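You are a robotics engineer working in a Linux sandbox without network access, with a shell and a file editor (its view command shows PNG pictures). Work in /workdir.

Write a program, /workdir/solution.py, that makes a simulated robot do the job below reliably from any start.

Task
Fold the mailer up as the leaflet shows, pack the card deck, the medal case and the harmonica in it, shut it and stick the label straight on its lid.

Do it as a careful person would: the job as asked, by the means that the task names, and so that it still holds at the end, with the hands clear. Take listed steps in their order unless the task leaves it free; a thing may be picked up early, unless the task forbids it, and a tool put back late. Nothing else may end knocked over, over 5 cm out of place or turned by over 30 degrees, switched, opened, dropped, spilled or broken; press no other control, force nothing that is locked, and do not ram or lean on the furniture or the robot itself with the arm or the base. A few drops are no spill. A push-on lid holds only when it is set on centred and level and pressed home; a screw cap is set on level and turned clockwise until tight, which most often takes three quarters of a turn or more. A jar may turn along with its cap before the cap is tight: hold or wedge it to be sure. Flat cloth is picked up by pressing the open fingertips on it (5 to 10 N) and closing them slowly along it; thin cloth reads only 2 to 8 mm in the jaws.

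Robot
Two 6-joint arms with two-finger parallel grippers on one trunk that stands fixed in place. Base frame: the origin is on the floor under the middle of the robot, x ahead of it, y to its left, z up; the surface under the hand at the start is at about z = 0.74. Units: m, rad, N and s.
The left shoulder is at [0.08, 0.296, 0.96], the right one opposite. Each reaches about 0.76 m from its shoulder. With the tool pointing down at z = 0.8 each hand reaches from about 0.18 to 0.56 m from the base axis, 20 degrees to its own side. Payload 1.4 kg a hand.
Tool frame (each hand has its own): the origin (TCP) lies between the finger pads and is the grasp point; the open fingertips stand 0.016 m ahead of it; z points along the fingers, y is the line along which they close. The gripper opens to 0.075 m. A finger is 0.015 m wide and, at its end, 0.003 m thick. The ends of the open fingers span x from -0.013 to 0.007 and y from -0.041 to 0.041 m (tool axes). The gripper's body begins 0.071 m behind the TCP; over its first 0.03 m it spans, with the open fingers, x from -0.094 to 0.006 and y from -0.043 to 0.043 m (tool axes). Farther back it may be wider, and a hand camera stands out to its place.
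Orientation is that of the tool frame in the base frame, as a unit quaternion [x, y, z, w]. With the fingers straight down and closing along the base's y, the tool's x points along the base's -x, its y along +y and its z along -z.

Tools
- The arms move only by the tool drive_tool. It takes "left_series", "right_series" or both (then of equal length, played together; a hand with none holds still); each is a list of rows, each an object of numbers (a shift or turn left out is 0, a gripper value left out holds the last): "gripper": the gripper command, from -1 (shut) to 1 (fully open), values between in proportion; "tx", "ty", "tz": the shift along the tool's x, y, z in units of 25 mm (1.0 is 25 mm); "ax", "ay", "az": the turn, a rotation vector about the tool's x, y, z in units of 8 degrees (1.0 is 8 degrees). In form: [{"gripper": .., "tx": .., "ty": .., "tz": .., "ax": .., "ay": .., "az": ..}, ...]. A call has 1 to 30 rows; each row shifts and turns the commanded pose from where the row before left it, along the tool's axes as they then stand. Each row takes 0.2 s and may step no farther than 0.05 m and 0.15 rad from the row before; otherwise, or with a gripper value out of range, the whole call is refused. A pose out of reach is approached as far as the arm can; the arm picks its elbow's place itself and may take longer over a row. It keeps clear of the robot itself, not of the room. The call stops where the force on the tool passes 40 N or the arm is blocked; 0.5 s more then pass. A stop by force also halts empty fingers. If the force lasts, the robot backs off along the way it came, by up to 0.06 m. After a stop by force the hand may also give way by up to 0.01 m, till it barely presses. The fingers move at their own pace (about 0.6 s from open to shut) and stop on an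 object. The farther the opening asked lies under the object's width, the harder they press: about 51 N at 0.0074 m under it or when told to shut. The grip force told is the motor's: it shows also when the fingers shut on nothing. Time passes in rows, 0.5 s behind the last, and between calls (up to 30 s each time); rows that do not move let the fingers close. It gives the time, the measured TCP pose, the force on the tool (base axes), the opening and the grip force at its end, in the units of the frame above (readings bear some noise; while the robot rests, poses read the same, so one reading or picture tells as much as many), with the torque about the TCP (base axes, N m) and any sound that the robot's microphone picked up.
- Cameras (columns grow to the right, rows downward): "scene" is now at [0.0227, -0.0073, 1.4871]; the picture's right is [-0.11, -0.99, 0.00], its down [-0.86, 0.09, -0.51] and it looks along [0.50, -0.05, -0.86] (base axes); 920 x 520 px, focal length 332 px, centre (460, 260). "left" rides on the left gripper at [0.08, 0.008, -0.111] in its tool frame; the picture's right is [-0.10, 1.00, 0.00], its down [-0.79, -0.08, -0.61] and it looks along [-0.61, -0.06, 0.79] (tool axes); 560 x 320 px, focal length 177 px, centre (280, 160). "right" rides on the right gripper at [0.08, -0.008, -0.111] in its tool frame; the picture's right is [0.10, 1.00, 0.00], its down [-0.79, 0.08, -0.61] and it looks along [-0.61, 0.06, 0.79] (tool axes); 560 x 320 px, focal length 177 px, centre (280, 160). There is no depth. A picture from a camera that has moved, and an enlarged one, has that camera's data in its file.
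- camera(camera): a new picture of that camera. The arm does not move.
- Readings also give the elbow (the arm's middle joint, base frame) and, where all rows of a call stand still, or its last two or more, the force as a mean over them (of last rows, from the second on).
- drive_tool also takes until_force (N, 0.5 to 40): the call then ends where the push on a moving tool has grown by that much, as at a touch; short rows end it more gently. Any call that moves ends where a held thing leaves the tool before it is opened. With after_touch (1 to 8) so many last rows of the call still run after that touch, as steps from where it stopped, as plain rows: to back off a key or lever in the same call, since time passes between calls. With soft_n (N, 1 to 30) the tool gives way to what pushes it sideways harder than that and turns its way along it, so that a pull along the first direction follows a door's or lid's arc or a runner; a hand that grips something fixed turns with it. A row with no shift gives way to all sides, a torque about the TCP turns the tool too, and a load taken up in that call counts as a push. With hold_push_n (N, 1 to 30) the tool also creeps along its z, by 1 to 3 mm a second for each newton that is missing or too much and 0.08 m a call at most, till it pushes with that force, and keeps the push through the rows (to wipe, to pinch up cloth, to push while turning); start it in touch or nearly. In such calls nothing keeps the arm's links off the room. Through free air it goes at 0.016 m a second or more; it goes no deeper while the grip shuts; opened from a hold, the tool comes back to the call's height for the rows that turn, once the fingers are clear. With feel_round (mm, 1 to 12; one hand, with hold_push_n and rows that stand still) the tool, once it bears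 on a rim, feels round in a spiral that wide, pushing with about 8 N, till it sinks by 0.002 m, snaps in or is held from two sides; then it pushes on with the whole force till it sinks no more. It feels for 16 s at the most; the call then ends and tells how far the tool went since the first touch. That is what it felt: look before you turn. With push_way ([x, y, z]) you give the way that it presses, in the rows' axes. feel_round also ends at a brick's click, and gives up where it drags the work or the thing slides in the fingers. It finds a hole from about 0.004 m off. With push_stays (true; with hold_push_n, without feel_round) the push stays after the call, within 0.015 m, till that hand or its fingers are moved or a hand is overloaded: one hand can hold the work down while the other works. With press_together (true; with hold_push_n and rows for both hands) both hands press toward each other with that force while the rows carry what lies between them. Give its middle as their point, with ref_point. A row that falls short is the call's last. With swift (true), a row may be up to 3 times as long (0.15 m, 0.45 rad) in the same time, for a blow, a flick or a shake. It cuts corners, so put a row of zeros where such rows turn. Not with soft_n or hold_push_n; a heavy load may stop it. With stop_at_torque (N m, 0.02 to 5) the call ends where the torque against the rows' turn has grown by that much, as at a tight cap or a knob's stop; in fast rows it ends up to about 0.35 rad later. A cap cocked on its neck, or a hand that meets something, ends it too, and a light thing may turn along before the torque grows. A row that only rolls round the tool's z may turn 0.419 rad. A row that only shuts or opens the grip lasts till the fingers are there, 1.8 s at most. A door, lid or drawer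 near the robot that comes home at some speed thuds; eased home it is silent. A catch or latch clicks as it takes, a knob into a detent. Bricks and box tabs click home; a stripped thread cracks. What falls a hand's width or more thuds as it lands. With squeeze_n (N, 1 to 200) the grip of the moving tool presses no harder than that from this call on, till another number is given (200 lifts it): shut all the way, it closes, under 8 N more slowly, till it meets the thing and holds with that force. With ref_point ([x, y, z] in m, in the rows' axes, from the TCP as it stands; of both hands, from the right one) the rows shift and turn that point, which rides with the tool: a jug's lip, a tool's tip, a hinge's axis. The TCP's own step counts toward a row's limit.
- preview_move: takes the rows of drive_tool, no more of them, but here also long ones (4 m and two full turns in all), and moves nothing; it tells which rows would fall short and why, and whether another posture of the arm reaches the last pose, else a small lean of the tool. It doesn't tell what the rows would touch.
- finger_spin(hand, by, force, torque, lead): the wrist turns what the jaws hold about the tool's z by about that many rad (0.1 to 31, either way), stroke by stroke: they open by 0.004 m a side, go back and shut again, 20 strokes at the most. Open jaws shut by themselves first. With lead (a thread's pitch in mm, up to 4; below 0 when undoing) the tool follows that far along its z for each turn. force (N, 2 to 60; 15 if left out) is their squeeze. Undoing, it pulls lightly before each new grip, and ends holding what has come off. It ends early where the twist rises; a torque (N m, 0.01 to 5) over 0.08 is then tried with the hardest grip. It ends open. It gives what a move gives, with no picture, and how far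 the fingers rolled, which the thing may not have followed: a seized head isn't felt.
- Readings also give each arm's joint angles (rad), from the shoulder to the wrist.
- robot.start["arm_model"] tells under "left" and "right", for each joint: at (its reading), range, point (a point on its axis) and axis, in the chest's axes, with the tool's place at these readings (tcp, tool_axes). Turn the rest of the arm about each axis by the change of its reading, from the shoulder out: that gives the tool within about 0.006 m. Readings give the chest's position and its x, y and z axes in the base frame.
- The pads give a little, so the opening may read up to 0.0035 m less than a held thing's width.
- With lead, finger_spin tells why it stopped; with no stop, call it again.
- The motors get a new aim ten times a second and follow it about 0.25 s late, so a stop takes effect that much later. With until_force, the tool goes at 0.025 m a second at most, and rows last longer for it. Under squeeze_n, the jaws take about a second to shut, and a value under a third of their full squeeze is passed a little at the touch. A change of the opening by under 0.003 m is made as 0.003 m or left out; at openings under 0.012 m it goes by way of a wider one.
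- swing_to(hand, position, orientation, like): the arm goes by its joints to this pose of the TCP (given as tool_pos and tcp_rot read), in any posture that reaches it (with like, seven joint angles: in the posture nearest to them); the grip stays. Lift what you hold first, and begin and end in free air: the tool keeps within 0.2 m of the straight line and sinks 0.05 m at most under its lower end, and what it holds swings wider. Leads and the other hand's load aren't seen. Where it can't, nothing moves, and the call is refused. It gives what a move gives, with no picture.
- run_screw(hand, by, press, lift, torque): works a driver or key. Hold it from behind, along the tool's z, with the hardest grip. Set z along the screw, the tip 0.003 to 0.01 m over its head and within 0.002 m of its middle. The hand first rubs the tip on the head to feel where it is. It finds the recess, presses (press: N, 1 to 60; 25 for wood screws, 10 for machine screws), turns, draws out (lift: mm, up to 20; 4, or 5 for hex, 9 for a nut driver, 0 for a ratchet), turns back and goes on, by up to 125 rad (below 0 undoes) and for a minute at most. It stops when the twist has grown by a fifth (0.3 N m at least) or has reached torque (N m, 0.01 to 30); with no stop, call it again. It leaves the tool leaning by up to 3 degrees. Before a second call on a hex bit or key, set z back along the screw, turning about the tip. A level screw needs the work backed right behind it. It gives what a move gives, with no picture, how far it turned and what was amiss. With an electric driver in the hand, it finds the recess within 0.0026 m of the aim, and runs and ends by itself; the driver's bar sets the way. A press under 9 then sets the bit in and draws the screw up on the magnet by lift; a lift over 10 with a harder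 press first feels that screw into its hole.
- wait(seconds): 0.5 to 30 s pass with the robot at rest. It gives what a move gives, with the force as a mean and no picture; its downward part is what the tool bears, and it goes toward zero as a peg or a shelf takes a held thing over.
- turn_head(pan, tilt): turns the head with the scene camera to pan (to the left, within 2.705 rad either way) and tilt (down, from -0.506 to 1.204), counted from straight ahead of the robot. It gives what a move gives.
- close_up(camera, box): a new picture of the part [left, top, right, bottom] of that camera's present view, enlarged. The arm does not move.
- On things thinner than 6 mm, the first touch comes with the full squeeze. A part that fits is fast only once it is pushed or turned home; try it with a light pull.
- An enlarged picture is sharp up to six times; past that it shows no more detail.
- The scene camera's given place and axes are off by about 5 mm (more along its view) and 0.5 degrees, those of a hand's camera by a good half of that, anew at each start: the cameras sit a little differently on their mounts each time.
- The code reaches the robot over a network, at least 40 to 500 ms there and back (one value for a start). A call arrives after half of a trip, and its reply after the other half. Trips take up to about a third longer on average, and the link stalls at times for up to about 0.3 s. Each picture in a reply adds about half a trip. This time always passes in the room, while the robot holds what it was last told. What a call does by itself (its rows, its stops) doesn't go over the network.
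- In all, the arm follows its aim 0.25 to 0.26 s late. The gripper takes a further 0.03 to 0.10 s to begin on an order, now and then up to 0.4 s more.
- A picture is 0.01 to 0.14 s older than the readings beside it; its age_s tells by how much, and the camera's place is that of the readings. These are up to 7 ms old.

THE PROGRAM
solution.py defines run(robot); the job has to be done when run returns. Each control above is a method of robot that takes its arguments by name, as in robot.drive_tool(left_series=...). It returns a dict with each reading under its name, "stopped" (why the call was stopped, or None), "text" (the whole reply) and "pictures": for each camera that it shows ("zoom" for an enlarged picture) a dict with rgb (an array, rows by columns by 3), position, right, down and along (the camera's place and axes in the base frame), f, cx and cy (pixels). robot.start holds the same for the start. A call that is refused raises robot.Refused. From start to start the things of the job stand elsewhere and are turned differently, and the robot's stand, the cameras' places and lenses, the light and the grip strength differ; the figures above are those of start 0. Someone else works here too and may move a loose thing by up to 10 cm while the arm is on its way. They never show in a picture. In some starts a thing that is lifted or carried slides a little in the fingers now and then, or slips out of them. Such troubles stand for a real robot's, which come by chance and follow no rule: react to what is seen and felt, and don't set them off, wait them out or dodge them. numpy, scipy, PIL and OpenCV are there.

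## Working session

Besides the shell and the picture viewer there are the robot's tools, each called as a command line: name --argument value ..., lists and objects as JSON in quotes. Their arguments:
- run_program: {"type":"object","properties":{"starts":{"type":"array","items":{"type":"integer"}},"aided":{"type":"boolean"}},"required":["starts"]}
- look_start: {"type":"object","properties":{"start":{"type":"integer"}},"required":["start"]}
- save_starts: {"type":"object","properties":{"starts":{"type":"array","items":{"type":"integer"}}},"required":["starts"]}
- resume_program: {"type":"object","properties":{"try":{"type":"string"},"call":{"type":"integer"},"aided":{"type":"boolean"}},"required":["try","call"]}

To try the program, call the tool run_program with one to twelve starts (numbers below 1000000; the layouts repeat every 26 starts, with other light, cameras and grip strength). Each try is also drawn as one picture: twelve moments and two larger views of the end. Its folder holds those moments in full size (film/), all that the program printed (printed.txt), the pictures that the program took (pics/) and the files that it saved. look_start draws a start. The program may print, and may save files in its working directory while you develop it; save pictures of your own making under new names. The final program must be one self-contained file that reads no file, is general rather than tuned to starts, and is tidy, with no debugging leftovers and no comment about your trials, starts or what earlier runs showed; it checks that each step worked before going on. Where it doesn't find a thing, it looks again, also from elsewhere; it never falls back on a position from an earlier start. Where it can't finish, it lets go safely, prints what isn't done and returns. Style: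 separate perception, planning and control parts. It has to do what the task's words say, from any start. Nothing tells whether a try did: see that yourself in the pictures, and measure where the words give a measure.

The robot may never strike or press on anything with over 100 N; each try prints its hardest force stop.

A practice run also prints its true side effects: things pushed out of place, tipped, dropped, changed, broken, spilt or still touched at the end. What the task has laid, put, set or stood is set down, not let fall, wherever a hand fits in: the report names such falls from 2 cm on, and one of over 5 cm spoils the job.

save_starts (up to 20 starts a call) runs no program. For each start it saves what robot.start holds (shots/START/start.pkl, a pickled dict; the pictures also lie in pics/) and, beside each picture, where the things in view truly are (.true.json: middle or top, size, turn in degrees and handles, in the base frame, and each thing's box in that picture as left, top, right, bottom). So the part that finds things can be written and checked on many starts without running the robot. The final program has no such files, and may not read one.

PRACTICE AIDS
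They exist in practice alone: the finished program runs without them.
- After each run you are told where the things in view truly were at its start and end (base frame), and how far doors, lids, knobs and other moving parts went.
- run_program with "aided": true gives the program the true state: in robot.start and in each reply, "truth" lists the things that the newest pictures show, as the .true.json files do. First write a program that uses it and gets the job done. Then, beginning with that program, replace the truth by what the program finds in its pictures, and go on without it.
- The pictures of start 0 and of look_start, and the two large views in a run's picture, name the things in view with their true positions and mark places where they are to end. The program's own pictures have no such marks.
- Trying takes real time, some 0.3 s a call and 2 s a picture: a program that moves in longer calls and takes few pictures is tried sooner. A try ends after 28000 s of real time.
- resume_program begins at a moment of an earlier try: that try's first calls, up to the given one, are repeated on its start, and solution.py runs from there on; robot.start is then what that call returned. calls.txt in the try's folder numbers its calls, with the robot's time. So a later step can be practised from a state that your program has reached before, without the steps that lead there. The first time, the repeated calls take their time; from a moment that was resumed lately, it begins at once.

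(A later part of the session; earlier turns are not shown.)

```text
truly, parts that move: mailer front wall turns from 90 (shut) to 0 (open) degrees: 0 at the start, 0 to 139.8 on the way, 89.3 at the end; mailer right front ear turns from 90 (shut) to 0 (open) degrees: -0 at the start, -9.8 to 145.4 on the way, 89.5 at the end; mailer right outer wall turns from 90 (shut) to 0 (open) degrees: -0 at the start, -0.1 to 90.3 on the way, 89.7 at the end; mailer right inner wall turns from 90 (shut) to 0 (open) degrees: 0 at the start, -0.2 to 110.9 on the way, 85.3 at the end; mailer left front ear turns from 90 (shut) to 0 (open) degrees: -0 at the start, -9.8 to 150 on the way, 89.5 at the end; mailer right wall top turns from 90 (shut) to 0 (open) degrees: 0 at the start, -0.1 to 94.8 on the way, 94.2 at the end; mailer back wall turns from 90 (shut) to 0 (open) degrees: -0 at the start, -0 to 144.4 on the way, 91 at the end; mailer left outer wall turns from 90 (shut) to 0 (open) degrees: -0 at the start, -0 to 90.3 on the way, 89.7 at the end
The mailer is folded, packed, shut and labelled.

start 139: the program ran to its end; ended at 1293 s after 513 calls; force stops 0; side effects: none; picture: runs/100_start139/film.png
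truly, at the start (base frame, m): mailer middle [0.388, 0.086, 0.741], turned -128.0 degrees; card deck middle [0.43, 0.401, 0.748], turned -117.0 degrees; mailer inside top [0.391, 0.084, 0.743], turned -128.0 degrees; medal case middle [0.624, 0.297, 0.748], turned 122.0 degrees; harmonica middle [0.374, -0.165, 0.748], turned -123.0 degrees; label middle [0.625, -0.273, 0.815], turned -63.0 degrees; mailer left front ear middle [0.388, 0.24, 0.741], turned to -0.0 degrees (shut 90.0, open 0.0); mailer front wall middle [0.313, 0.144, 0.741], turned to 0.0 degrees (shut 90.0, open 0.0); mailer left outer wall middle [0.47, 0.193, 0.741], turned to -0.0 degrees (shut 90.0, open 0.0); mailer left wall top middle [0.495, 0.225, 0.741], turned to 0.0 degrees (shut 90.0, open 0.0); mailer left inner wall middle [0.519, 0.256, 0.741], turned to 0.0 degrees (shut 90.0, open 0.0); mailer right front ear middle [0.239, 0.047, 0.741], turned to -0.0 degrees (shut 90.0, open 0.0); mailer left back ear middle [0.537, 0.125, 0.741], turned to 0.0 degrees (shut 90.0, open 0.0); mailer back wall middle [0.464, 0.028, 0.741], turned to -0.0 degrees (shut 90.0, open 0.0); mailer right outer wall middle [0.306, -0.021, 0.741], turned to -0.0 degrees (shut 90.0, open 0.0); mailer right wall top middle [0.281, -0.052, 0.741], turned to 0.0 degrees (shut 90.0, open 0.0)
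truly, at the end (base frame, m): mailer middle [0.426, 0.008, 0.741], turned -95.0 degrees; medal case middle [0.429, 0.01, 0.768], turned 175.0 degrees; harmonica middle [0.432, 0.006, 0.785], turned -95.0 degrees; label middle [0.427, -0.011, 0.814], turned -94.0 degrees; mailer right wall top middle [0.418, -0.087, 0.814], turned to 94.1 degrees (shut 90.0, open 0.0); mailer right front ear middle [0.385, -0.084, 0.777], turned to 89.5 degrees (shut 90.0, open 0.0); mailer left front ear middle [0.401, 0.106, 0.777], turned to 89.5 degrees (shut 90.0, open 0.0); mailer right outer wall middle [0.417, -0.09, 0.778], turned to 89.7 degrees (shut 90.0, open 0.0); mailer left wall top middle [0.433, 0.103, 0.814], turned to 94.5 degrees (shut 90.0, open 0.0); mailer right inner wall middle [0.418, -0.083, 0.778], turned to 85.3 degrees (shut 90.0, open 0.0); mailer right lid wing middle [0.42, -0.079, 0.785], turned to 89.2 degrees (shut 90.0, open 0.0); mailer left outer wall middle [0.434, 0.106, 0.778], turned to 89.7 degrees (shut 90.0, open 0.0); mailer left inner wall middle [0.433, 0.099, 0.778], turned to 85.0 degrees (shut 90.0, open 0.0); mailer left lid wing middle [0.434, 0.095, 0.785], turned to 89.2 degrees (shut 90.0, open 0.0); mailer front wall middle [0.366, 0.013, 0.778], turned to 89.3 degrees (shut 90.0, open 0.0); mailer tuck flap middle [0.369, 0.013, 0.777], turned to 88.4 degrees (shut 90.0, open 0.0)
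truly, parts that move: mailer left front ear turns from 90 (shut) to 0 (open) degrees: -0 at the start, -5.3 to 146.9 on the way, 89.5 at the end; mailer front wall turns from 90 (shut) to 0 (open) degrees: 0 at the start, 0 to 137.5 on the way, 89.3 at the end; mailer left outer wall turns from 90 (shut) to 0 (open) degrees: -0 at the start, -0 to 90.3 on the way, 89.7 at the end; mailer left wall top turns from 90 (shut) to 0 (open) degrees: 0 at the start, 0 to 99.3 on the way, 94.5 at the end; mailer left inner wall turns from 90 (shut) to 0 (open) degrees: 0 at the start, -1.6 to 107.4 on the way, 85 at the end; mailer right front ear turns from 90 (shut) to 0 (open) degrees: -0 at the start, -5.3 to 145.5 on the way, 89.5 at the end; mailer left back ear turns from 90 (shut) to 0 (open) degrees: 0 at the start, -12.5 to 135.1 on the way, 89.5 at the end; mailer back wall turns from 90 (shut) to 0 (open) degrees: -0 at the start, -0 to 142 on the way, 91 at the end
Setback in the step 'make room for the mailer': a move was stopped: stopped in row 4 (left hand): the held thing left the tool; the commanded pose is now the measured one.
The mailer is folded, packed, shut and labelled.

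start 141: the program ran to its end; ended at 1238 s after 496 calls; force stops 0; side effects: none; picture: runs/100_start141/film.png
truly, at the start (base frame, m): mailer middle [0.396, 0.03, 0.741], turned -59.0 degrees; card deck middle [0.366, 0.376, 0.748], turned 123.0 degrees; mailer inside top [0.4, 0.032, 0.743], turned -59.0 degrees; medal case middle [0.693, 0.236, 0.748], turned 52.0 degrees; harmonica middle [0.386, -0.292, 0.748], turned -121.0 degrees; label middle [0.634, -0.385, 0.815], turned -52.0 degrees; mailer left outer wall middle [0.327, 0.146, 0.741], turned to -0.0 degrees (shut 90.0, open 0.0); mailer left wall top middle [0.306, 0.18, 0.741], turned to 0.0 degrees (shut 90.0, open 0.0); mailer left front ear middle [0.253, 0.086, 0.741], turned to -0.0 degrees (shut 90.0, open 0.0); mailer left inner wall middle [0.286, 0.214, 0.741], turned to 0.0 degrees (shut 90.0, open 0.0); mailer left back ear middle [0.414, 0.183, 0.741], turned to 0.0 degrees (shut 90.0, open 0.0); mailer front wall middle [0.314, -0.019, 0.741], turned to -0.0 degrees (shut 90.0, open 0.0); mailer back wall middle [0.478, 0.08, 0.741], turned to -0.0 degrees (shut 90.0, open 0.0); mailer right front ear middle [0.378, -0.122, 0.741], turned to -0.0 degrees (shut 90.0, open 0.0); mailer left lid wing middle [0.5, 0.226, 0.741], turned to 0.0 degrees (shut 90.0, open 0.0); mailer lid middle [0.559, 0.128, 0.741], turned to -0.0 degrees (shut 90.0, open 0.0)
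truly, at the end (base frame, m): mailer middle [0.419, 0.035, 0.741], turned -71.0 degrees; medal case middle [0.42, 0.037, 0.768], turned 18.0 degrees; harmonica middle [0.425, 0.032, 0.785], turned -88.0 degrees; label middle [0.422, 0.018, 0.814], turned -70.0 degrees; mailer left wall top middle [0.388, 0.125, 0.814], turned to 94.1 degrees (shut 90.0, open 0.0); mailer left front ear middle [0.357, 0.114, 0.777], turned to 89.5 degrees (shut 90.0, open 0.0); mailer left outer wall middle [0.387, 0.128, 0.778], turned to 89.6 degrees (shut 90.0, open 0.0); mailer left inner wall middle [0.389, 0.121, 0.778], turned to 85.3 degrees (shut 90.0, open 0.0); mailer left lid wing middle [0.392, 0.118, 0.785], turned to 89.2 degrees (shut 90.0, open 0.0); mailer right front ear middle [0.42, -0.066, 0.777], turned to 89.5 degrees (shut 90.0, open 0.0); mailer right wall top middle [0.451, -0.055, 0.814], turned to 94.2 degrees (shut 90.0, open 0.0); mailer lid middle [0.42, 0.035, 0.812], turned to 91.5 degrees (shut 90.0, open 0.0); mailer front wall middle [0.363, 0.015, 0.778], turned to 89.4 degrees (shut 90.0, open 0.0); mailer tuck flap middle [0.366, 0.016, 0.777], turned to 88.2 degrees (shut 90.0, open 0.0); mailer right outer wall middle [0.452, -0.058, 0.778], turned to 89.7 degrees (shut 90.0, open 0.0); mailer right inner wall middle [0.449, -0.051, 0.778], turned to 85.2 degrees (shut 90.0, open 0.0)
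truly, parts that move: mailer left outer wall turns from 90 (shut) to 0 (open) degrees: -0 at the start, -0 to 90.3 on the way, 89.6 at the end; mailer left wall top turns from 90 (shut) to 0 (open) degrees: 0 at the start, 0 to 99.3 on the way, 94.1 at the end; mailer left front ear turns from 90 (shut) to 0 (open) degrees: -0 at the start, -7.2 to 147.4 on the way, 89.5 at the end; mailer left inner wall turns from 90 (shut) to 0 (open) degrees: 0 at the start, 0 to 104.8 on the way, 85.3 at the end; mailer left back ear turns from 90 (shut) to 0 (open) degrees: 0 at the start, -13.9 to 140.1 on the way, 89.5 at the end; mailer front wall turns from 90 (shut) to 0 (open) degrees: -0 at the start, -0 to 138.5 on the way, 89.4 at the end; mailer back wall turns from 90 (shut) to 0 (open) degrees: -0 at the start, -0 to 142.7 on the way, 90.8 at the end; mailer right front ear turns from 90 (shut) to 0 (open) degrees: -0 at the start, -7.2 to 145.4 on the way, 89.5 at the end
The mailer is folded, packed, shut and labelled.

start 142: the program ran to its end; ended at 1482 s after 510 calls; force stops 0; side effects: none; picture: runs/100_start142/film.png
truly, at the start (base frame, m): mailer middle [0.41, 0.033, 0.741], turned -87.0 degrees; card deck middle [0.47, 0.441, 0.748], turned -139.0 degrees; mailer inside top [0.414, 0.033, 0.743], turned -87.0 degrees; medal case middle [0.597, 0.334, 0.748], turned -174.0 degrees; harmonica middle [0.296, -0.266, 0.748], turned -151.0 degrees; label middle [0.524, -0.319, 0.815], turned -88.0 degrees; mailer left front ear middle [0.31, 0.15, 0.741], turned to -0.0 degrees (shut 90.0, open 0.0); mailer right front ear middle [0.321, -0.093, 0.741], turned to -0.0 degrees (shut 90.0, open 0.0); mailer front wall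 middle [0.315, 0.029, 0.741], turned to -0.0 degrees (shut 90.0, open 0.0); mailer left outer wall middle [0.403, 0.168, 0.741], turned to -0.0 degrees (shut 90.0, open 0.0); mailer left wall top middle [0.402, 0.208, 0.741], turned to 0.0 degrees (shut 90.0, open 0.0); mailer left inner wall middle [0.4, 0.247, 0.741], turned to 0.0 degrees (shut 90.0, open 0.0); mailer right outer wall middle [0.416, -0.102, 0.741], turned to -0.0 degrees (shut 90.0, open 0.0); mailer right wall top middle [0.418, -0.142, 0.741], turned to 0.0 degrees (shut 90.0, open 0.0); mailer right inner wall middle [0.42, -0.181, 0.741], turned to 0.0 degrees (shut 90.0, open 0.0); mailer left back ear middle [0.498, 0.159, 0.741], turned to 0.0 degrees (shut 90.0, open 0.0)
truly, at the end (base frame, m): mailer middle [0.401, -0.015, 0.741], turned -75.0 degrees; medal case middle [0.403, -0.014, 0.768], turned -166.0 degrees; harmonica middle [0.407, -0.015, 0.785], turned -77.0 degrees; label middle [0.408, -0.039, 0.814], turned -74.0 degrees; mailer left wall top middle [0.376, 0.076, 0.814], turned to 94.2 degrees (shut 90.0, open 0.0); mailer right front ear middle [0.395, -0.116, 0.777], turned to 89.5 degrees (shut 90.0, open 0.0); mailer right wall top middle [0.426, -0.107, 0.814], turned to 94.1 degrees (shut 90.0, open 0.0); mailer left front ear middle [0.344, 0.068, 0.777], turned to 89.5 degrees (shut 90.0, open 0.0); mailer left outer wall middle [0.375, 0.08, 0.778], turned to 89.7 degrees (shut 90.0, open 0.0); mailer left inner wall middle [0.377, 0.073, 0.778], turned to 85.2 degrees (shut 90.0, open 0.0); mailer left lid wing middle [0.379, 0.069, 0.785], turned to 89.2 degrees (shut 90.0, open 0.0); mailer right outer wall middle [0.427, -0.11, 0.778], turned to 89.6 degrees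 (shut 90.0, open 0.0); mailer right inner wall middle [0.425, -0.103, 0.778], turned to 85.3 degrees (shut 90.0, open 0.0); mailer right lid wing middle [0.426, -0.099, 0.785], turned to 89.2 degrees (shut 90.0, open 0.0); label feeder middle [0.562, -0.318, 0.777], turned -88.0 degrees; mailer front wall middle [0.344, -0.031, 0.778], turned to 89.3 degrees (shut 90.0, open 0.0)
truly, parts that move: mailer left front ear turns from 90 (shut) to 0 (open) degrees: -0 at the start, -5.7 to 148.5 on the way, 89.5 at the end; mailer right front ear turns from 90 (shut) to 0 (open) degrees: -0 at the start, -5.7 to 143.4 on the way, 89.5 at the end; mailer front wall turns from 90 (shut) to 0 (open) degrees: -0 at the start, -0 to 137.7 on the way, 89.3 at the end; mailer left outer wall turns from 90 (shut) to 0 (open) degrees: -0 at the start, -0 to 90.3 on the way, 89.7 at the end; mailer left wall top turns from 90 (shut) to 0 (open) degrees: 0 at the start, 0 to 99.3 on the way, 94.2 at the end; mailer left inner wall turns from 90 (shut) to 0 (open) degrees: 0 at the start, -1.6 to 110.5 on the way, 85.2 at the end; mailer right outer wall turns from 90 (shut) to 0 (open) degrees: -0 at the start, -0 to 90.4 on the way, 89.6 at the end; mailer right wall top turns from 90 (shut) to 0 (open) degrees: 0 at the start, -0.1 to 94.8 on the way, 94.1 at the end
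The mailer is folded, packed, shut and labelled.

start 143: the program ran to its end; ended at 1323 s after 529 calls; force stops 0; side effects: none; picture: runs/100_start143/film.png
truly, at the start (base frame, m): mailer middle [0.418, 0.129, 0.741], turned -144.0 degrees; card deck middle [0.289, 0.345, 0.748], turned 21.0 degrees; mailer inside top [0.42, 0.126, 0.743], turned -144.0 degrees; medal case middle [0.391, 0.479, 0.748], turned -148.0 degrees; harmonica middle [0.381, -0.326, 0.748], turned -113.0 degrees; label middle [0.494, -0.304, 0.815], turned -92.0 degrees; mailer front wall middle [0.362, 0.206, 0.741], turned to 0.0 degrees (shut 90.0, open 0.0); mailer right back ear middle [0.375, -0.018, 0.741], turned to 0.0 degrees (shut 90.0, open 0.0); mailer right inner wall middle [0.245, 0.003, 0.741], turned to 0.0 degrees (shut 90.0, open 0.0); mailer right wall top middle [0.277, 0.026, 0.741], turned to 0.0 degrees (shut 90.0, open 0.0); mailer right front ear middle [0.264, 0.134, 0.741], turned to -0.0 degrees (shut 90.0, open 0.0); mailer right lid wing middle [0.437, -0.091, 0.741], turned to 0.0 degrees (shut 90.0, open 0.0); mailer right outer wall middle [0.309, 0.05, 0.741], turned to -0.0 degrees (shut 90.0, open 0.0); mailer left front ear middle [0.46, 0.277, 0.741], turned to -0.0 degrees (shut 90.0, open 0.0); mailer back wall middle [0.474, 0.052, 0.741], turned to -0.0 degrees (shut 90.0, open 0.0); mailer left outer wall middle [0.527, 0.209, 0.741], turned to -0.0 degrees (shut 90.0, open 0.0)
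truly, at the end (base frame, m): mailer middle [0.413, -0.004, 0.741], turned -75.0 degrees; medal case middle [0.418, -0.001, 0.768], turned -166.0 degrees; harmonica middle [0.418, -0.006, 0.785], turned 103.0 degrees; label middle [0.421, -0.024, 0.814], turned -75.0 degrees; mailer left wall top middle [0.388, 0.088, 0.814], turned to 94.2 degrees (shut 90.0, open 0.0); mailer right front ear middle [0.406, -0.105, 0.777], turned to 89.5 degrees (shut 90.0, open 0.0); mailer left front ear middle [0.356, 0.079, 0.777], turned to 89.5 degrees (shut 90.0, open 0.0); mailer left outer wall middle [0.387, 0.091, 0.778], turned to 89.7 degrees (shut 90.0, open 0.0); mailer right wall top middle [0.438, -0.096, 0.814], turned to 94.1 degrees (shut 90.0, open 0.0); mailer left inner wall middle [0.389, 0.084, 0.778], turned to 85.2 degrees (shut 90.0, open 0.0); label feeder middle [0.532, -0.306, 0.777], turned -92.0 degrees; mailer left lid wing middle [0.392, 0.081, 0.785], turned to 89.2 degrees (shut 90.0, open 0.0); mailer right outer wall middle [0.439, -0.099, 0.778], turned to 89.6 degrees (shut 90.0, open 0.0); mailer right inner wall middle [0.437, -0.092, 0.778], turned to 85.3 degrees (shut 90.0, open 0.0); mailer right lid wing middle [0.438, -0.088, 0.785], turned to 89.2 degrees (shut 90.0, open 0.0); mailer front wall middle [0.356, -0.02, 0.778], turned to 89.4 degrees (shut 90.0, open 0.0)
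truly, parts that move: mailer front wall turns from 90 (shut) to 0 (open) degrees: 0 at the start, 0 to 138 on the way, 89.4 at the end; mailer right back ear turns from 90 (shut) to 0 (open) degrees: 0 at the start, -12.1 to 140 on the way, 89.5 at the end; mailer right inner wall turns from 90 (shut) to 0 (open) degrees: 0 at the start, 0 to 111.2 on the way, 85.3 at the end; mailer right wall top turns from 90 (shut) to 0 (open) degrees: 0 at the start, -0.1 to 94.8 on the way, 94.1 at the end; mailer right front ear turns from 90 (shut) to 0 (open) degrees: -0 at the start, -6.1 to 145.4 on the way, 89.5 at the end; mailer right lid wing turns from 90 (shut) to 0 (open) degrees: 0 at the start, -0.3 to 100.4 on the way, 89.2 at the end; mailer right outer wall turns from 90 (shut) to 0 (open) degrees: -0 at the start, -0.1 to 90.3 on the way, 89.6 at the end; mailer left front ear turns from 90 (shut) to 0 (open) degrees: -0 at the start, -6.1 to 145.4 on the way, 89.5 at the end
Setback in the step 'pack the items': a move was stopped: stopped in row 1 (left hand): the held thing left the tool; the commanded pose is now the measured one.
The mailer is folded, packed, shut and labelled.

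start 144: the program ran to its end; ended at 1343 s after 528 calls; force stops 1, the hardest at 40 N; side effects: none; picture: runs/100_start144/film.png
truly, at the start (base frame, m): mailer middle [0.383, -0.002, 0.741], turned -111.0 degrees; card deck middle [0.551, 0.351, 0.748], turned -173.0 degrees; mailer inside top [0.387, -0.004, 0.743], turned -111.0 degrees; medal case middle [0.426, 0.297, 0.748], turned -116.0 degrees; harmonica middle [0.401, -0.305, 0.748], turned 69.0 degrees; label middle [0.619, -0.43, 0.815], turned -86.0 degrees; mailer right outer wall middle [0.334, -0.128, 0.741], turned to -0.0 degrees (shut 90.0, open 0.0); mailer right wall top middle [0.32, -0.166, 0.741], turned to 0.0 degrees (shut 90.0, open 0.0); mailer right inner wall middle [0.306, -0.202, 0.741], turned to 0.0 degrees (shut 90.0, open 0.0); mailer right front ear middle [0.251, -0.082, 0.741], turned to -0.0 degrees (shut 90.0, open 0.0); mailer right back ear middle [0.427, -0.15, 0.741], turned to 0.0 degrees (shut 90.0, open 0.0); mailer left front ear middle [0.339, 0.145, 0.741], turned to -0.0 degrees (shut 90.0, open 0.0); mailer front wall middle [0.294, 0.032, 0.741], turned to -0.0 degrees (shut 90.0, open 0.0); mailer left outer wall middle [0.432, 0.123, 0.741], turned to -0.0 degrees (shut 90.0, open 0.0); mailer left wall top middle [0.446, 0.161, 0.741], turned to 0.0 degrees (shut 90.0, open 0.0); mailer back wall middle [0.472, -0.037, 0.741], turned to -0.0 degrees (shut 90.0, open 0.0)
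truly, at the end (base frame, m): mailer middle [0.426, -0.005, 0.741], turned -93.0 degrees; medal case middle [0.428, -0.004, 0.768], turned 175.0 degrees; harmonica middle [0.431, -0.009, 0.785], turned 72.0 degrees; label middle [0.425, -0.025, 0.814], turned -94.0 degrees; mailer right wall top middle [0.42, -0.1, 0.814], turned to 93.6 degrees (shut 90.0, open 0.0); mailer right front ear middle [0.388, -0.098, 0.777], turned to 89.5 degrees (shut 90.0, open 0.0); mailer left front ear middle [0.399, 0.092, 0.777], turned to 89.5 degrees (shut 90.0, open 0.0); mailer left wall top middle [0.431, 0.09, 0.814], turned to 94.7 degrees (shut 90.0, open 0.0); mailer right outer wall middle [0.42, -0.103, 0.778], turned to 89.6 degrees (shut 90.0, open 0.0); mailer right inner wall middle [0.421, -0.096, 0.778], turned to 85.8 degrees (shut 90.0, open 0.0); mailer right lid wing middle [0.423, -0.092, 0.785], turned to 89.2 degrees (shut 90.0, open 0.0); mailer left outer wall middle [0.432, 0.094, 0.778], turned to 89.7 degrees (shut 90.0, open 0.0); mailer left inner wall middle [0.431, 0.087, 0.778], turned to 84.8 degrees (shut 90.0, open 0.0); mailer left lid wing middle [0.432, 0.083, 0.785], turned to 89.2 degrees (shut 90.0, open 0.0); mailer front wall middle [0.367, -0.001, 0.778], turned to 89.3 degrees (shut 90.0, open 0.0); mailer tuck flap middle [0.37, -0.001, 0.777], turned to 88.3 degrees (shut 90.0, open 0.0)
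truly, parts that move: mailer right outer wall turns from 90 (shut) to 0 (open) degrees: -0 at the start, -0.1 to 90.4 on the way, 89.6 at the end; mailer right wall top turns from 90 (shut) to 0 (open) degrees: 0 at the start, -0.3 to 94.9 on the way, 93.6 at the end; mailer right inner wall turns from 90 (shut) to 0 (open) degrees: 0 at the start, 0 to 115.7 on the way, 85.8 at the end; mailer right front ear turns from 90 (shut) to 0 (open) degrees: -0 at the start, -5 to 146 on the way, 89.5 at the end; mailer right back ear turns from 90 (shut) to 0 (open) degrees: 0 at the start, -4.4 to 138 on the way, 89.5 at the end; mailer left front ear turns from 90 (shut) to 0 (open) degrees: -0 at the start, -5 to 147.4 on the way, 89.5 at the end; mailer front wall turns from 90 (shut) to 0 (open) degrees: -0 at the start, -0 to 137.3 on the way, 89.3 at the end; mailer left outer wall turns from 90 (shut) to 0 (open) degrees: -0 at the start, -0 to 90.3 on the way, 89.7 at the end
Setback in the step 'fold the long walls': a move was stopped: stopped in row 4 (right hand): the force on the tool passed its limit at 40 N (the readings are from after the stop); the commanded pose is now the measured one.
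The mailer is folded, packed, shut and labelled.

start 145: the program ran to its end; ended at 1399 s after 502 calls; force stops 0; side effects: none; picture: runs/100_start145/film.png
truly, at the start (base frame, m): mailer middle [0.418, -0.069, 0.741], turned 63.0 degrees; card deck middle [0.286, 0.422, 0.748], turned 114.0 degrees; mailer inside top [0.414, -0.068, 0.743], turned 63.0 degrees; medal case middle [0.652, 0.236, 0.748], turned -25.0 degrees; harmonica middle [0.238, -0.352, 0.748], turned 91.0 degrees; label middle [0.405, -0.368, 0.815], turned -105.0 degrees; mailer left wall top middle [0.337, -0.225, 0.741], turned to 0.0 degrees (shut 90.0, open 0.0); mailer left outer wall middle [0.356, -0.189, 0.741], turned to -0.0 degrees (shut 90.0, open 0.0); mailer left inner wall middle [0.319, -0.26, 0.741], turned to 0.0 degrees (shut 90.0, open 0.0); mailer left back ear middle [0.278, -0.134, 0.741], turned to 0.0 degrees (shut 90.0, open 0.0); mailer left front ear middle [0.446, -0.221, 0.741], turned to -0.0 degrees (shut 90.0, open 0.0); label feeder middle [0.442, -0.378, 0.777], turned -105.0 degrees; mailer left lid wing middle [0.197, -0.084, 0.741], turned to 0.0 degrees (shut 90.0, open 0.0); mailer back wall middle [0.333, -0.026, 0.741], turned to -0.0 degrees (shut 90.0, open 0.0); mailer front wall middle [0.502, -0.113, 0.741], turned to 0.0 degrees (shut 90.0, open 0.0); mailer lid middle [0.25, 0.018, 0.741], turned to -0.0 degrees (shut 90.0, open 0.0)
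truly, at the end (base frame, m): mailer middle [0.426, 0.001, 0.741], turned -94.0 degrees; medal case middle [0.429, -0.013, 0.768], turned -6.0 degrees; harmonica middle [0.438, 0.04, 0.772], turned -96.0 degrees; label middle [0.427, -0.021, 0.814], turned -93.0 degrees; label feeder middle [0.442, -0.378, 0.777], turned -105.0 degrees; mailer right wall top middle [0.42, -0.094, 0.814], turned to 94.5 degrees (shut 90.0, open 0.0); mailer right front ear middle [0.387, -0.092, 0.777], turned to 89.5 degrees (shut 90.0, open 0.0); mailer left front ear middle [0.4, 0.098, 0.777], turned to 89.5 degrees (shut 90.0, open 0.0); mailer left wall top middle [0.433, 0.095, 0.814], turned to 93.7 degrees (shut 90.0, open 0.0); mailer right outer wall middle [0.42, -0.098, 0.778], turned to 89.7 degrees (shut 90.0, open 0.0); mailer right inner wall middle [0.421, -0.091, 0.778], turned to 85.0 degrees (shut 90.0, open 0.0); mailer left outer wall middle [0.433, 0.099, 0.778], turned to 89.7 degrees (shut 90.0, open 0.0); mailer right lid wing middle [0.423, -0.087, 0.785], turned to 89.2 degrees (shut 90.0, open 0.0); mailer left inner wall middle [0.432, 0.092, 0.778], turned to 86.6 degrees (shut 90.0, open 0.0); mailer left lid wing middle [0.434, 0.088, 0.785], turned to 88.3 degrees (shut 90.0, open 0.0); mailer front wall middle [0.367, 0.004, 0.778], turned to 89.4 degrees (shut 90.0, open 0.0)
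truly, parts that move: mailer left wall top turns from 90 (shut) to 0 (open) degrees: 0 at the start, -0.2 to 99.4 on the way, 93.7 at the end; mailer left outer wall turns from 90 (shut) to 0 (open) degrees: -0 at the start, -0 to 90.3 on the way, 89.7 at the end; mailer left inner wall turns from 90 (shut) to 0 (open) degrees: 0 at the start, 0 to 105 on the way, 86.6 at the end; mailer left back ear turns from 90 (shut) to 0 (open) degrees: 0 at the start, -12.4 to 137.2 on the way, 89.5 at the end; mailer left front ear turns from 90 (shut) to 0 (open) degrees: -0 at the start, -4.1 to 146.5 on the way, 89.5 at the end; mailer left lid wing turns from 90 (shut) to 0 (open) degrees: 0 at the start, 0 to 98.9 on the way, 88.3 at the end; mailer back wall turns from 90 (shut) to 0 (open) degrees: -0 at the start, -0 to 142 on the way, 90.8 at the end; mailer front wall turns from 90 (shut) to 0 (open) degrees: 0 at the start, 0 to 136.8 on the way, 89.4 at the end
The mailer is folded, packed, shut and labelled.

start 148: the program ran to its end; ended at 1341 s after 486 calls; force stops 0; side effects: none; picture: runs/100_start148/film.png
truly, at the start (base frame, m): mailer middle [0.315, -0.052, 0.741], turned -93.0 degrees; card deck middle [0.467, 0.256, 0.748], turned -178.0 degrees; mailer inside top [0.319, -0.052, 0.743], turned -93.0 degrees; medal case middle [0.387, 0.382, 0.748], turned -110.0 degrees; harmonica middle [0.596, -0.225, 0.748], turned -115.0 degrees; label middle [0.43, -0.462, 0.815], turned -50.0 degrees; mailer left wall top middle [0.325, 0.123, 0.741], turned to 0.0 degrees (shut 90.0, open 0.0); mailer left outer wall middle [0.323, 0.083, 0.741], turned to -0.0 degrees (shut 90.0, open 0.0); mailer left inner wall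 middle [0.327, 0.162, 0.741], turned to 0.0 degrees (shut 90.0, open 0.0); mailer right back ear middle [0.403, -0.178, 0.741], turned to 0.0 degrees (shut 90.0, open 0.0); mailer right wall top middle [0.306, -0.227, 0.741], turned to 0.0 degrees (shut 90.0, open 0.0); mailer right outer wall middle [0.308, -0.187, 0.741], turned to -0.0 degrees (shut 90.0, open 0.0); mailer right inner wall middle [0.304, -0.266, 0.741], turned to 0.0 degrees (shut 90.0, open 0.0); mailer left front ear middle [0.228, 0.074, 0.741], turned to -0.0 degrees (shut 90.0, open 0.0); mailer left back ear middle [0.416, 0.064, 0.741], turned to 0.0 degrees (shut 90.0, open 0.0); mailer right lid wing middle [0.498, -0.176, 0.741], turned to 0.0 degrees (shut 90.0, open 0.0)
truly, at the end (base frame, m): mailer middle [0.426, 0.04, 0.741], turned -69.0 degrees; medal case middle [0.425, 0.04, 0.768], turned -160.0 degrees; harmonica middle [0.43, 0.035, 0.785], turned -70.0 degrees; label middle [0.434, 0.016, 0.814], turned -69.0 degrees; mailer left wall top middle [0.392, 0.128, 0.814], turned to 94.3 degrees (shut 90.0, open 0.0); label feeder middle [0.459, -0.438, 0.777], turned -50.0 degrees; mailer left front ear middle [0.361, 0.117, 0.777], turned to 89.5 degrees (shut 90.0, open 0.0); mailer left outer wall middle [0.39, 0.132, 0.778], turned to 89.7 degrees (shut 90.0, open 0.0); mailer left inner wall middle [0.393, 0.125, 0.778], turned to 85.1 degrees (shut 90.0, open 0.0); mailer left lid wing middle [0.396, 0.122, 0.785], turned to 89.2 degrees (shut 90.0, open 0.0); mailer right front ear middle [0.429, -0.061, 0.777], turned to 89.5 degrees (shut 90.0, open 0.0); mailer lid middle [0.426, 0.04, 0.812], turned to 91.5 degrees (shut 90.0, open 0.0); mailer right wall top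 middle [0.46, -0.049, 0.814], turned to 94.2 degrees (shut 90.0, open 0.0); mailer front wall middle [0.37, 0.018, 0.778], turned to 89.4 degrees (shut 90.0, open 0.0); mailer tuck flap middle [0.373, 0.019, 0.777], turned to 88.2 degrees (shut 90.0, open 0.0); mailer right outer wall middle [0.461, -0.053, 0.778], turned to 89.7 degrees (shut 90.0, open 0.0)
truly, parts that move: mailer left wall top turns from 90 (shut) to 0 (open) degrees: 0 at the start, -0.3 to 99.5 on the way, 94.3 at the end; mailer left outer wall turns from 90 (shut) to 0 (open) degrees: -0 at the start, -0 to 90.3 on the way, 89.7 at the end; mailer left inner wall turns from 90 (shut) to 0 (open) degrees: 0 at the start, 0 to 106.7 on the way, 85.1 at the end; mailer right back ear turns from 90 (shut) to 0 (open) degrees: 0 at the start, -14.3 to 139.2 on the way, 89.5 at the end; mailer right wall top turns from 90 (shut) to 0 (open) degrees: 0 at the start, -0.1 to 94.8 on the way, 94.2 at the end; mailer right outer wall turns from 90 (shut) to 0 (open) degrees: -0 at the start, -0.2 to 90.3 on the way, 89.7 at the end; mailer right inner wall turns from 90 (shut) to 0 (open) degrees: 0 at the start, 0 to 110.8 on the way, 85.2 at the end; mailer left front ear turns from 90 (shut) to 0 (open) degrees: -0 at the start, -8.9 to 146.8 on the way, 89.5 at the end
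The mailer is folded, packed, shut and labelled.

start 150: the program ran to its end; ended at 1413 s after 572 calls; force stops 0; side effects: none; picture: runs/100_start150/film.png
truly, at the start (base frame, m): mailer middle [0.418, -0.065, 0.741], turned -25.0 degrees; card deck middle [0.231, 0.298, 0.748], turned -8.0 degrees; mailer inside top [0.42, -0.062, 0.743], turned -25.0 degrees; medal case middle [0.418, 0.295, 0.748], turned -88.0 degrees; harmonica middle [0.379, -0.449, 0.748], turned 109.0 degrees; label middle [0.508, -0.472, 0.815], turned -63.0 degrees; mailer left wall top middle [0.26, 0.009, 0.741], turned to 0.0 degrees (shut 90.0, open 0.0); mailer left inner wall middle [0.224, 0.026, 0.741], turned to 0.0 degrees (shut 90.0, open 0.0); mailer left outer wall middle [0.296, -0.008, 0.741], turned to -0.0 degrees (shut 90.0, open 0.0); mailer left back ear middle [0.348, 0.071, 0.741], turned to 0.0 degrees (shut 90.0, open 0.0); mailer front wall middle [0.378, -0.152, 0.741], turned to 0.0 degrees (shut 90.0, open 0.0); mailer left front ear middle [0.268, -0.099, 0.741], turned to -0.0 degrees (shut 90.0, open 0.0); mailer left lid wing middle [0.395, 0.155, 0.741], turned to 0.0 degrees (shut 90.0, open 0.0); mailer right front ear middle [0.488, -0.202, 0.741], turned to -0.0 degrees (shut 90.0, open 0.0); mailer back wall middle [0.459, 0.021, 0.741], turned to -0.0 degrees (shut 90.0, open 0.0); mailer lid middle [0.499, 0.106, 0.741], turned to -0.0 degrees (shut 90.0, open 0.0)
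truly, at the end (base frame, m): mailer middle [0.416, -0.007, 0.741], turned -77.0 degrees; medal case middle [0.417, -0.004, 0.768], turned -167.0 degrees; harmonica middle [0.42, -0.015, 0.785], turned -78.0 degrees; label middle [0.422, -0.032, 0.814], turned -77.0 degrees; mailer left wall top middle [0.394, 0.086, 0.814], turned to 94.3 degrees (shut 90.0, open 0.0); mailer right front ear middle [0.405, -0.107, 0.777], turned to 89.5 degrees (shut 90.0, open 0.0); mailer left front ear middle [0.362, 0.078, 0.777], turned to 89.5 degrees (shut 90.0, open 0.0); mailer left outer wall middle [0.393, 0.089, 0.778], turned to 89.7 degrees (shut 90.0, open 0.0); mailer right wall top middle [0.438, -0.1, 0.814], turned to 94.2 degrees (shut 90.0, open 0.0); mailer left inner wall middle [0.395, 0.082, 0.778], turned to 85.2 degrees (shut 90.0, open 0.0); mailer left lid wing middle [0.397, 0.079, 0.785], turned to 89.2 degrees (shut 90.0, open 0.0); mailer right outer wall middle [0.438, -0.103, 0.778], turned to 89.7 degrees (shut 90.0, open 0.0); mailer right inner wall middle [0.437, -0.096, 0.778], turned to 85.2 degrees (shut 90.0, open 0.0); mailer right lid wing middle [0.437, -0.092, 0.785], turned to 89.2 degrees (shut 90.0, open 0.0); label feeder middle [0.542, -0.455, 0.777], turned -63.0 degrees; mailer front wall middle [0.358, -0.02, 0.778], turned to 89.3 degrees (shut 90.0, open 0.0)
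truly, parts that move: mailer left wall top turns from 90 (shut) to 0 (open) degrees: 0 at the start, 0 to 99.5 on the way, 94.3 at the end; mailer left inner wall turns from 90 (shut) to 0 (open) degrees: 0 at the start, -0.1 to 108.3 on the way, 85.2 at the end; mailer left outer wall turns from 90 (shut) to 0 (open) degrees: -0 at the start, -0 to 90.3 on the way, 89.7 at the end; mailer left back ear turns from 90 (shut) to 0 (open) degrees: 0 at the start, -14.4 to 139.3 on the way, 89.5 at the end; mailer front wall turns from 90 (shut) to 0 (open) degrees: 0 at the start, 0 to 136.3 on the way, 89.3 at the end; mailer left front ear turns from 90 (shut) to 0 (open) degrees: -0 at the start, -3.4 to 147.4 on the way, 89.5 at the end; mailer left lid wing turns from 90 (shut) to 0 (open) degrees: 0 at the start, 0 to 103.1 on the way, 89.2 at the end; mailer right front ear turns from 90 (shut) to 0 (open) degrees: -0 at the start, -3.4 to 143.4 on the way, 89.5 at the end
Setback in the step 'pack the items': a move was stopped: stopped in row 5 (left hand): the held thing left the tool; the commanded pose is now the measured one.
The mailer is folded, packed, shut and labelled.

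start 154: the program ran to its end; ended at 1255 s after 492 calls; force stops 0; side effects: none; picture: runs/100_start154/film.png
truly, at the start (base frame, m): mailer middle [0.422, -0.192, 0.741], turned -74.0 degrees; card deck middle [0.64, 0.074, 0.748], turned 131.0 degrees; mailer inside top [0.426, -0.191, 0.743], turned -74.0 degrees; medal case middle [0.397, 0.356, 0.748], turned 161.0 degrees; harmonica middle [0.543, -0.541, 0.748], turned 106.0 degrees; label middle [0.633, -0.423, 0.815], turned -78.0 degrees; mailer front wall middle [0.33, -0.219, 0.741], turned to 0.0 degrees (shut 90.0, open 0.0); mailer right front ear middle [0.365, -0.335, 0.741], turned to -0.0 degrees (shut 90.0, open 0.0); mailer left front ear middle [0.297, -0.102, 0.741], turned to -0.0 degrees (shut 90.0, open 0.0); mailer right outer wall middle [0.46, -0.321, 0.741], turned to -0.0 degrees (shut 90.0, open 0.0); mailer left outer wall middle [0.384, -0.062, 0.741], turned to -0.0 degrees (shut 90.0, open 0.0); mailer right wall top middle [0.471, -0.36, 0.741], turned to 0.0 degrees (shut 90.0, open 0.0); mailer back wall middle [0.514, -0.165, 0.741], turned to -0.0 degrees (shut 90.0, open 0.0); mailer left wall top middle [0.373, -0.024, 0.741], turned to 0.0 degrees (shut 90.0, open 0.0); mailer right inner wall middle [0.482, -0.397, 0.741], turned to 0.0 degrees (shut 90.0, open 0.0); mailer right back ear middle [0.546, -0.282, 0.741], turned to 0.0 degrees (shut 90.0, open 0.0)
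truly, at the end (base frame, m): mailer middle [0.432, 0.006, 0.741], turned -95.0 degrees; medal case middle [0.43, 0.008, 0.768], turned 174.0 degrees; harmonica middle [0.436, 0.001, 0.785], turned -111.0 degrees; label middle [0.43, -0.017, 0.814], turned -95.0 degrees; mailer right wall top middle [0.423, -0.089, 0.814], turned to 94.3 degrees (shut 90.0, open 0.0); mailer right front ear middle [0.391, -0.086, 0.777], turned to 89.5 degrees (shut 90.0, open 0.0); mailer left front ear middle [0.407, 0.104, 0.777], turned to 89.5 degrees (shut 90.0, open 0.0); mailer left wall top middle [0.44, 0.101, 0.814], turned to 94.7 degrees (shut 90.0, open 0.0); mailer right outer wall middle [0.423, -0.092, 0.778], turned to 89.7 degrees (shut 90.0, open 0.0); mailer right inner wall middle [0.424, -0.085, 0.778], turned to 85.1 degrees (shut 90.0, open 0.0); mailer right lid wing middle [0.426, -0.081, 0.785], turned to 89.2 degrees (shut 90.0, open 0.0); mailer left outer wall middle [0.44, 0.104, 0.778], turned to 89.7 degrees (shut 90.0, open 0.0); mailer left inner wall middle [0.44, 0.097, 0.778], turned to 84.7 degrees (shut 90.0, open 0.0); mailer left lid wing middle [0.441, 0.093, 0.785], turned to 89.2 degrees (shut 90.0, open 0.0); mailer front wall middle [0.372, 0.011, 0.778], turned to 89.3 degrees (shut 90.0, open 0.0); mailer tuck flap middle [0.375, 0.011, 0.777], turned to 88.4 degrees (shut 90.0, open 0.0)
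truly, parts that move: mailer front wall turns from 90 (shut) to 0 (open) degrees: 0 at the start, 0 to 139.8 on the way, 89.3 at the end; mailer right front ear turns from 90 (shut) to 0 (open) degrees: -0 at the start, -9.8 to 144.1 on the way, 89.5 at the end; mailer left front ear turns from 90 (shut) to 0 (open) degrees: -0 at the start, -9.8 to 148.4 on the way, 89.5 at the end; mailer right outer wall turns from 90 (shut) to 0 (open) degrees: -0 at the start, -0.2 to 90.3 on the way, 89.7 at the end; mailer left outer wall turns from 90 (shut) to 0 (open) degrees: -0 at the start, -0 to 90.3 on the way, 89.7 at the end; mailer right wall top turns from 90 (shut) to 0 (open) degrees: 0 at the start, -0.1 to 94.8 on the way, 94.3 at the end; mailer back wall turns from 90 (shut) to 0 (open) degrees: -0 at the start, -0 to 143.1 on the way, 91 at the end; mailer left wall top turns from 90 (shut) to 0 (open) degrees: 0 at the start, 0 to 99.2 on the way, 94.7 at the end
The mailer is folded, packed, shut and labelled.
```

```bash
cd /workdir; cmp solution.py old/solution_100.py && echo same; cat dev/ends.py; python3 dev/ends.py 100; python3 -c "
import cv2;print(cv2.imread('dev/t.png').shape)"; ls runs/100_start135/pics | tail -32 | tr '\n' ' '
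```

```text
same
import sys,glob,cv2,numpy as np,os,re
run=sys.argv[1];ims=[]
for r in sorted(glob.glob(f'/workdir/runs/{run}_*')):
    f=sorted(glob.glob(r+'/pics/*zoom.png'),key=lambda x:int(os.path.basename(x).split('_')[0]))
    im=cv2.resize(cv2.imread(f[-1]),(466,264),interpolation=cv2.INTER_AREA);cv2.putText(im,os.path.basename(r),(4,16),0,.5,(0,255,255),1);ims.append(im)
while len(ims)%3: ims.append(ims[0]*0)
cv2.imwrite('/workdir/dev/t.png',np.vstack([np.hstack(ims[i:i+3]) for i in range(0,len(ims),3)]))
(1056, 1398, 3)
532_left.json 532_left.png 533_right.json 533_right.png 548_zoom.json 548_zoom.png 549_right.json 549_right.png 560_zoom.json 560_zoom.png 561_left.json 561_left.png 562_right.json 562_right.png 580_zoom.json 580_zoom.png 581_zoom.json 581_zoom.png 584_right.json 584_right.png 587_zoom.json 587_zoom.png 601_zoom.json 601_zoom.png 602_zoom.json 602_zoom.png 603_zoom.json 603_zoom.png 613_zoom.json 613_zoom.png 614_zoom.json 614_zoom.png 
```

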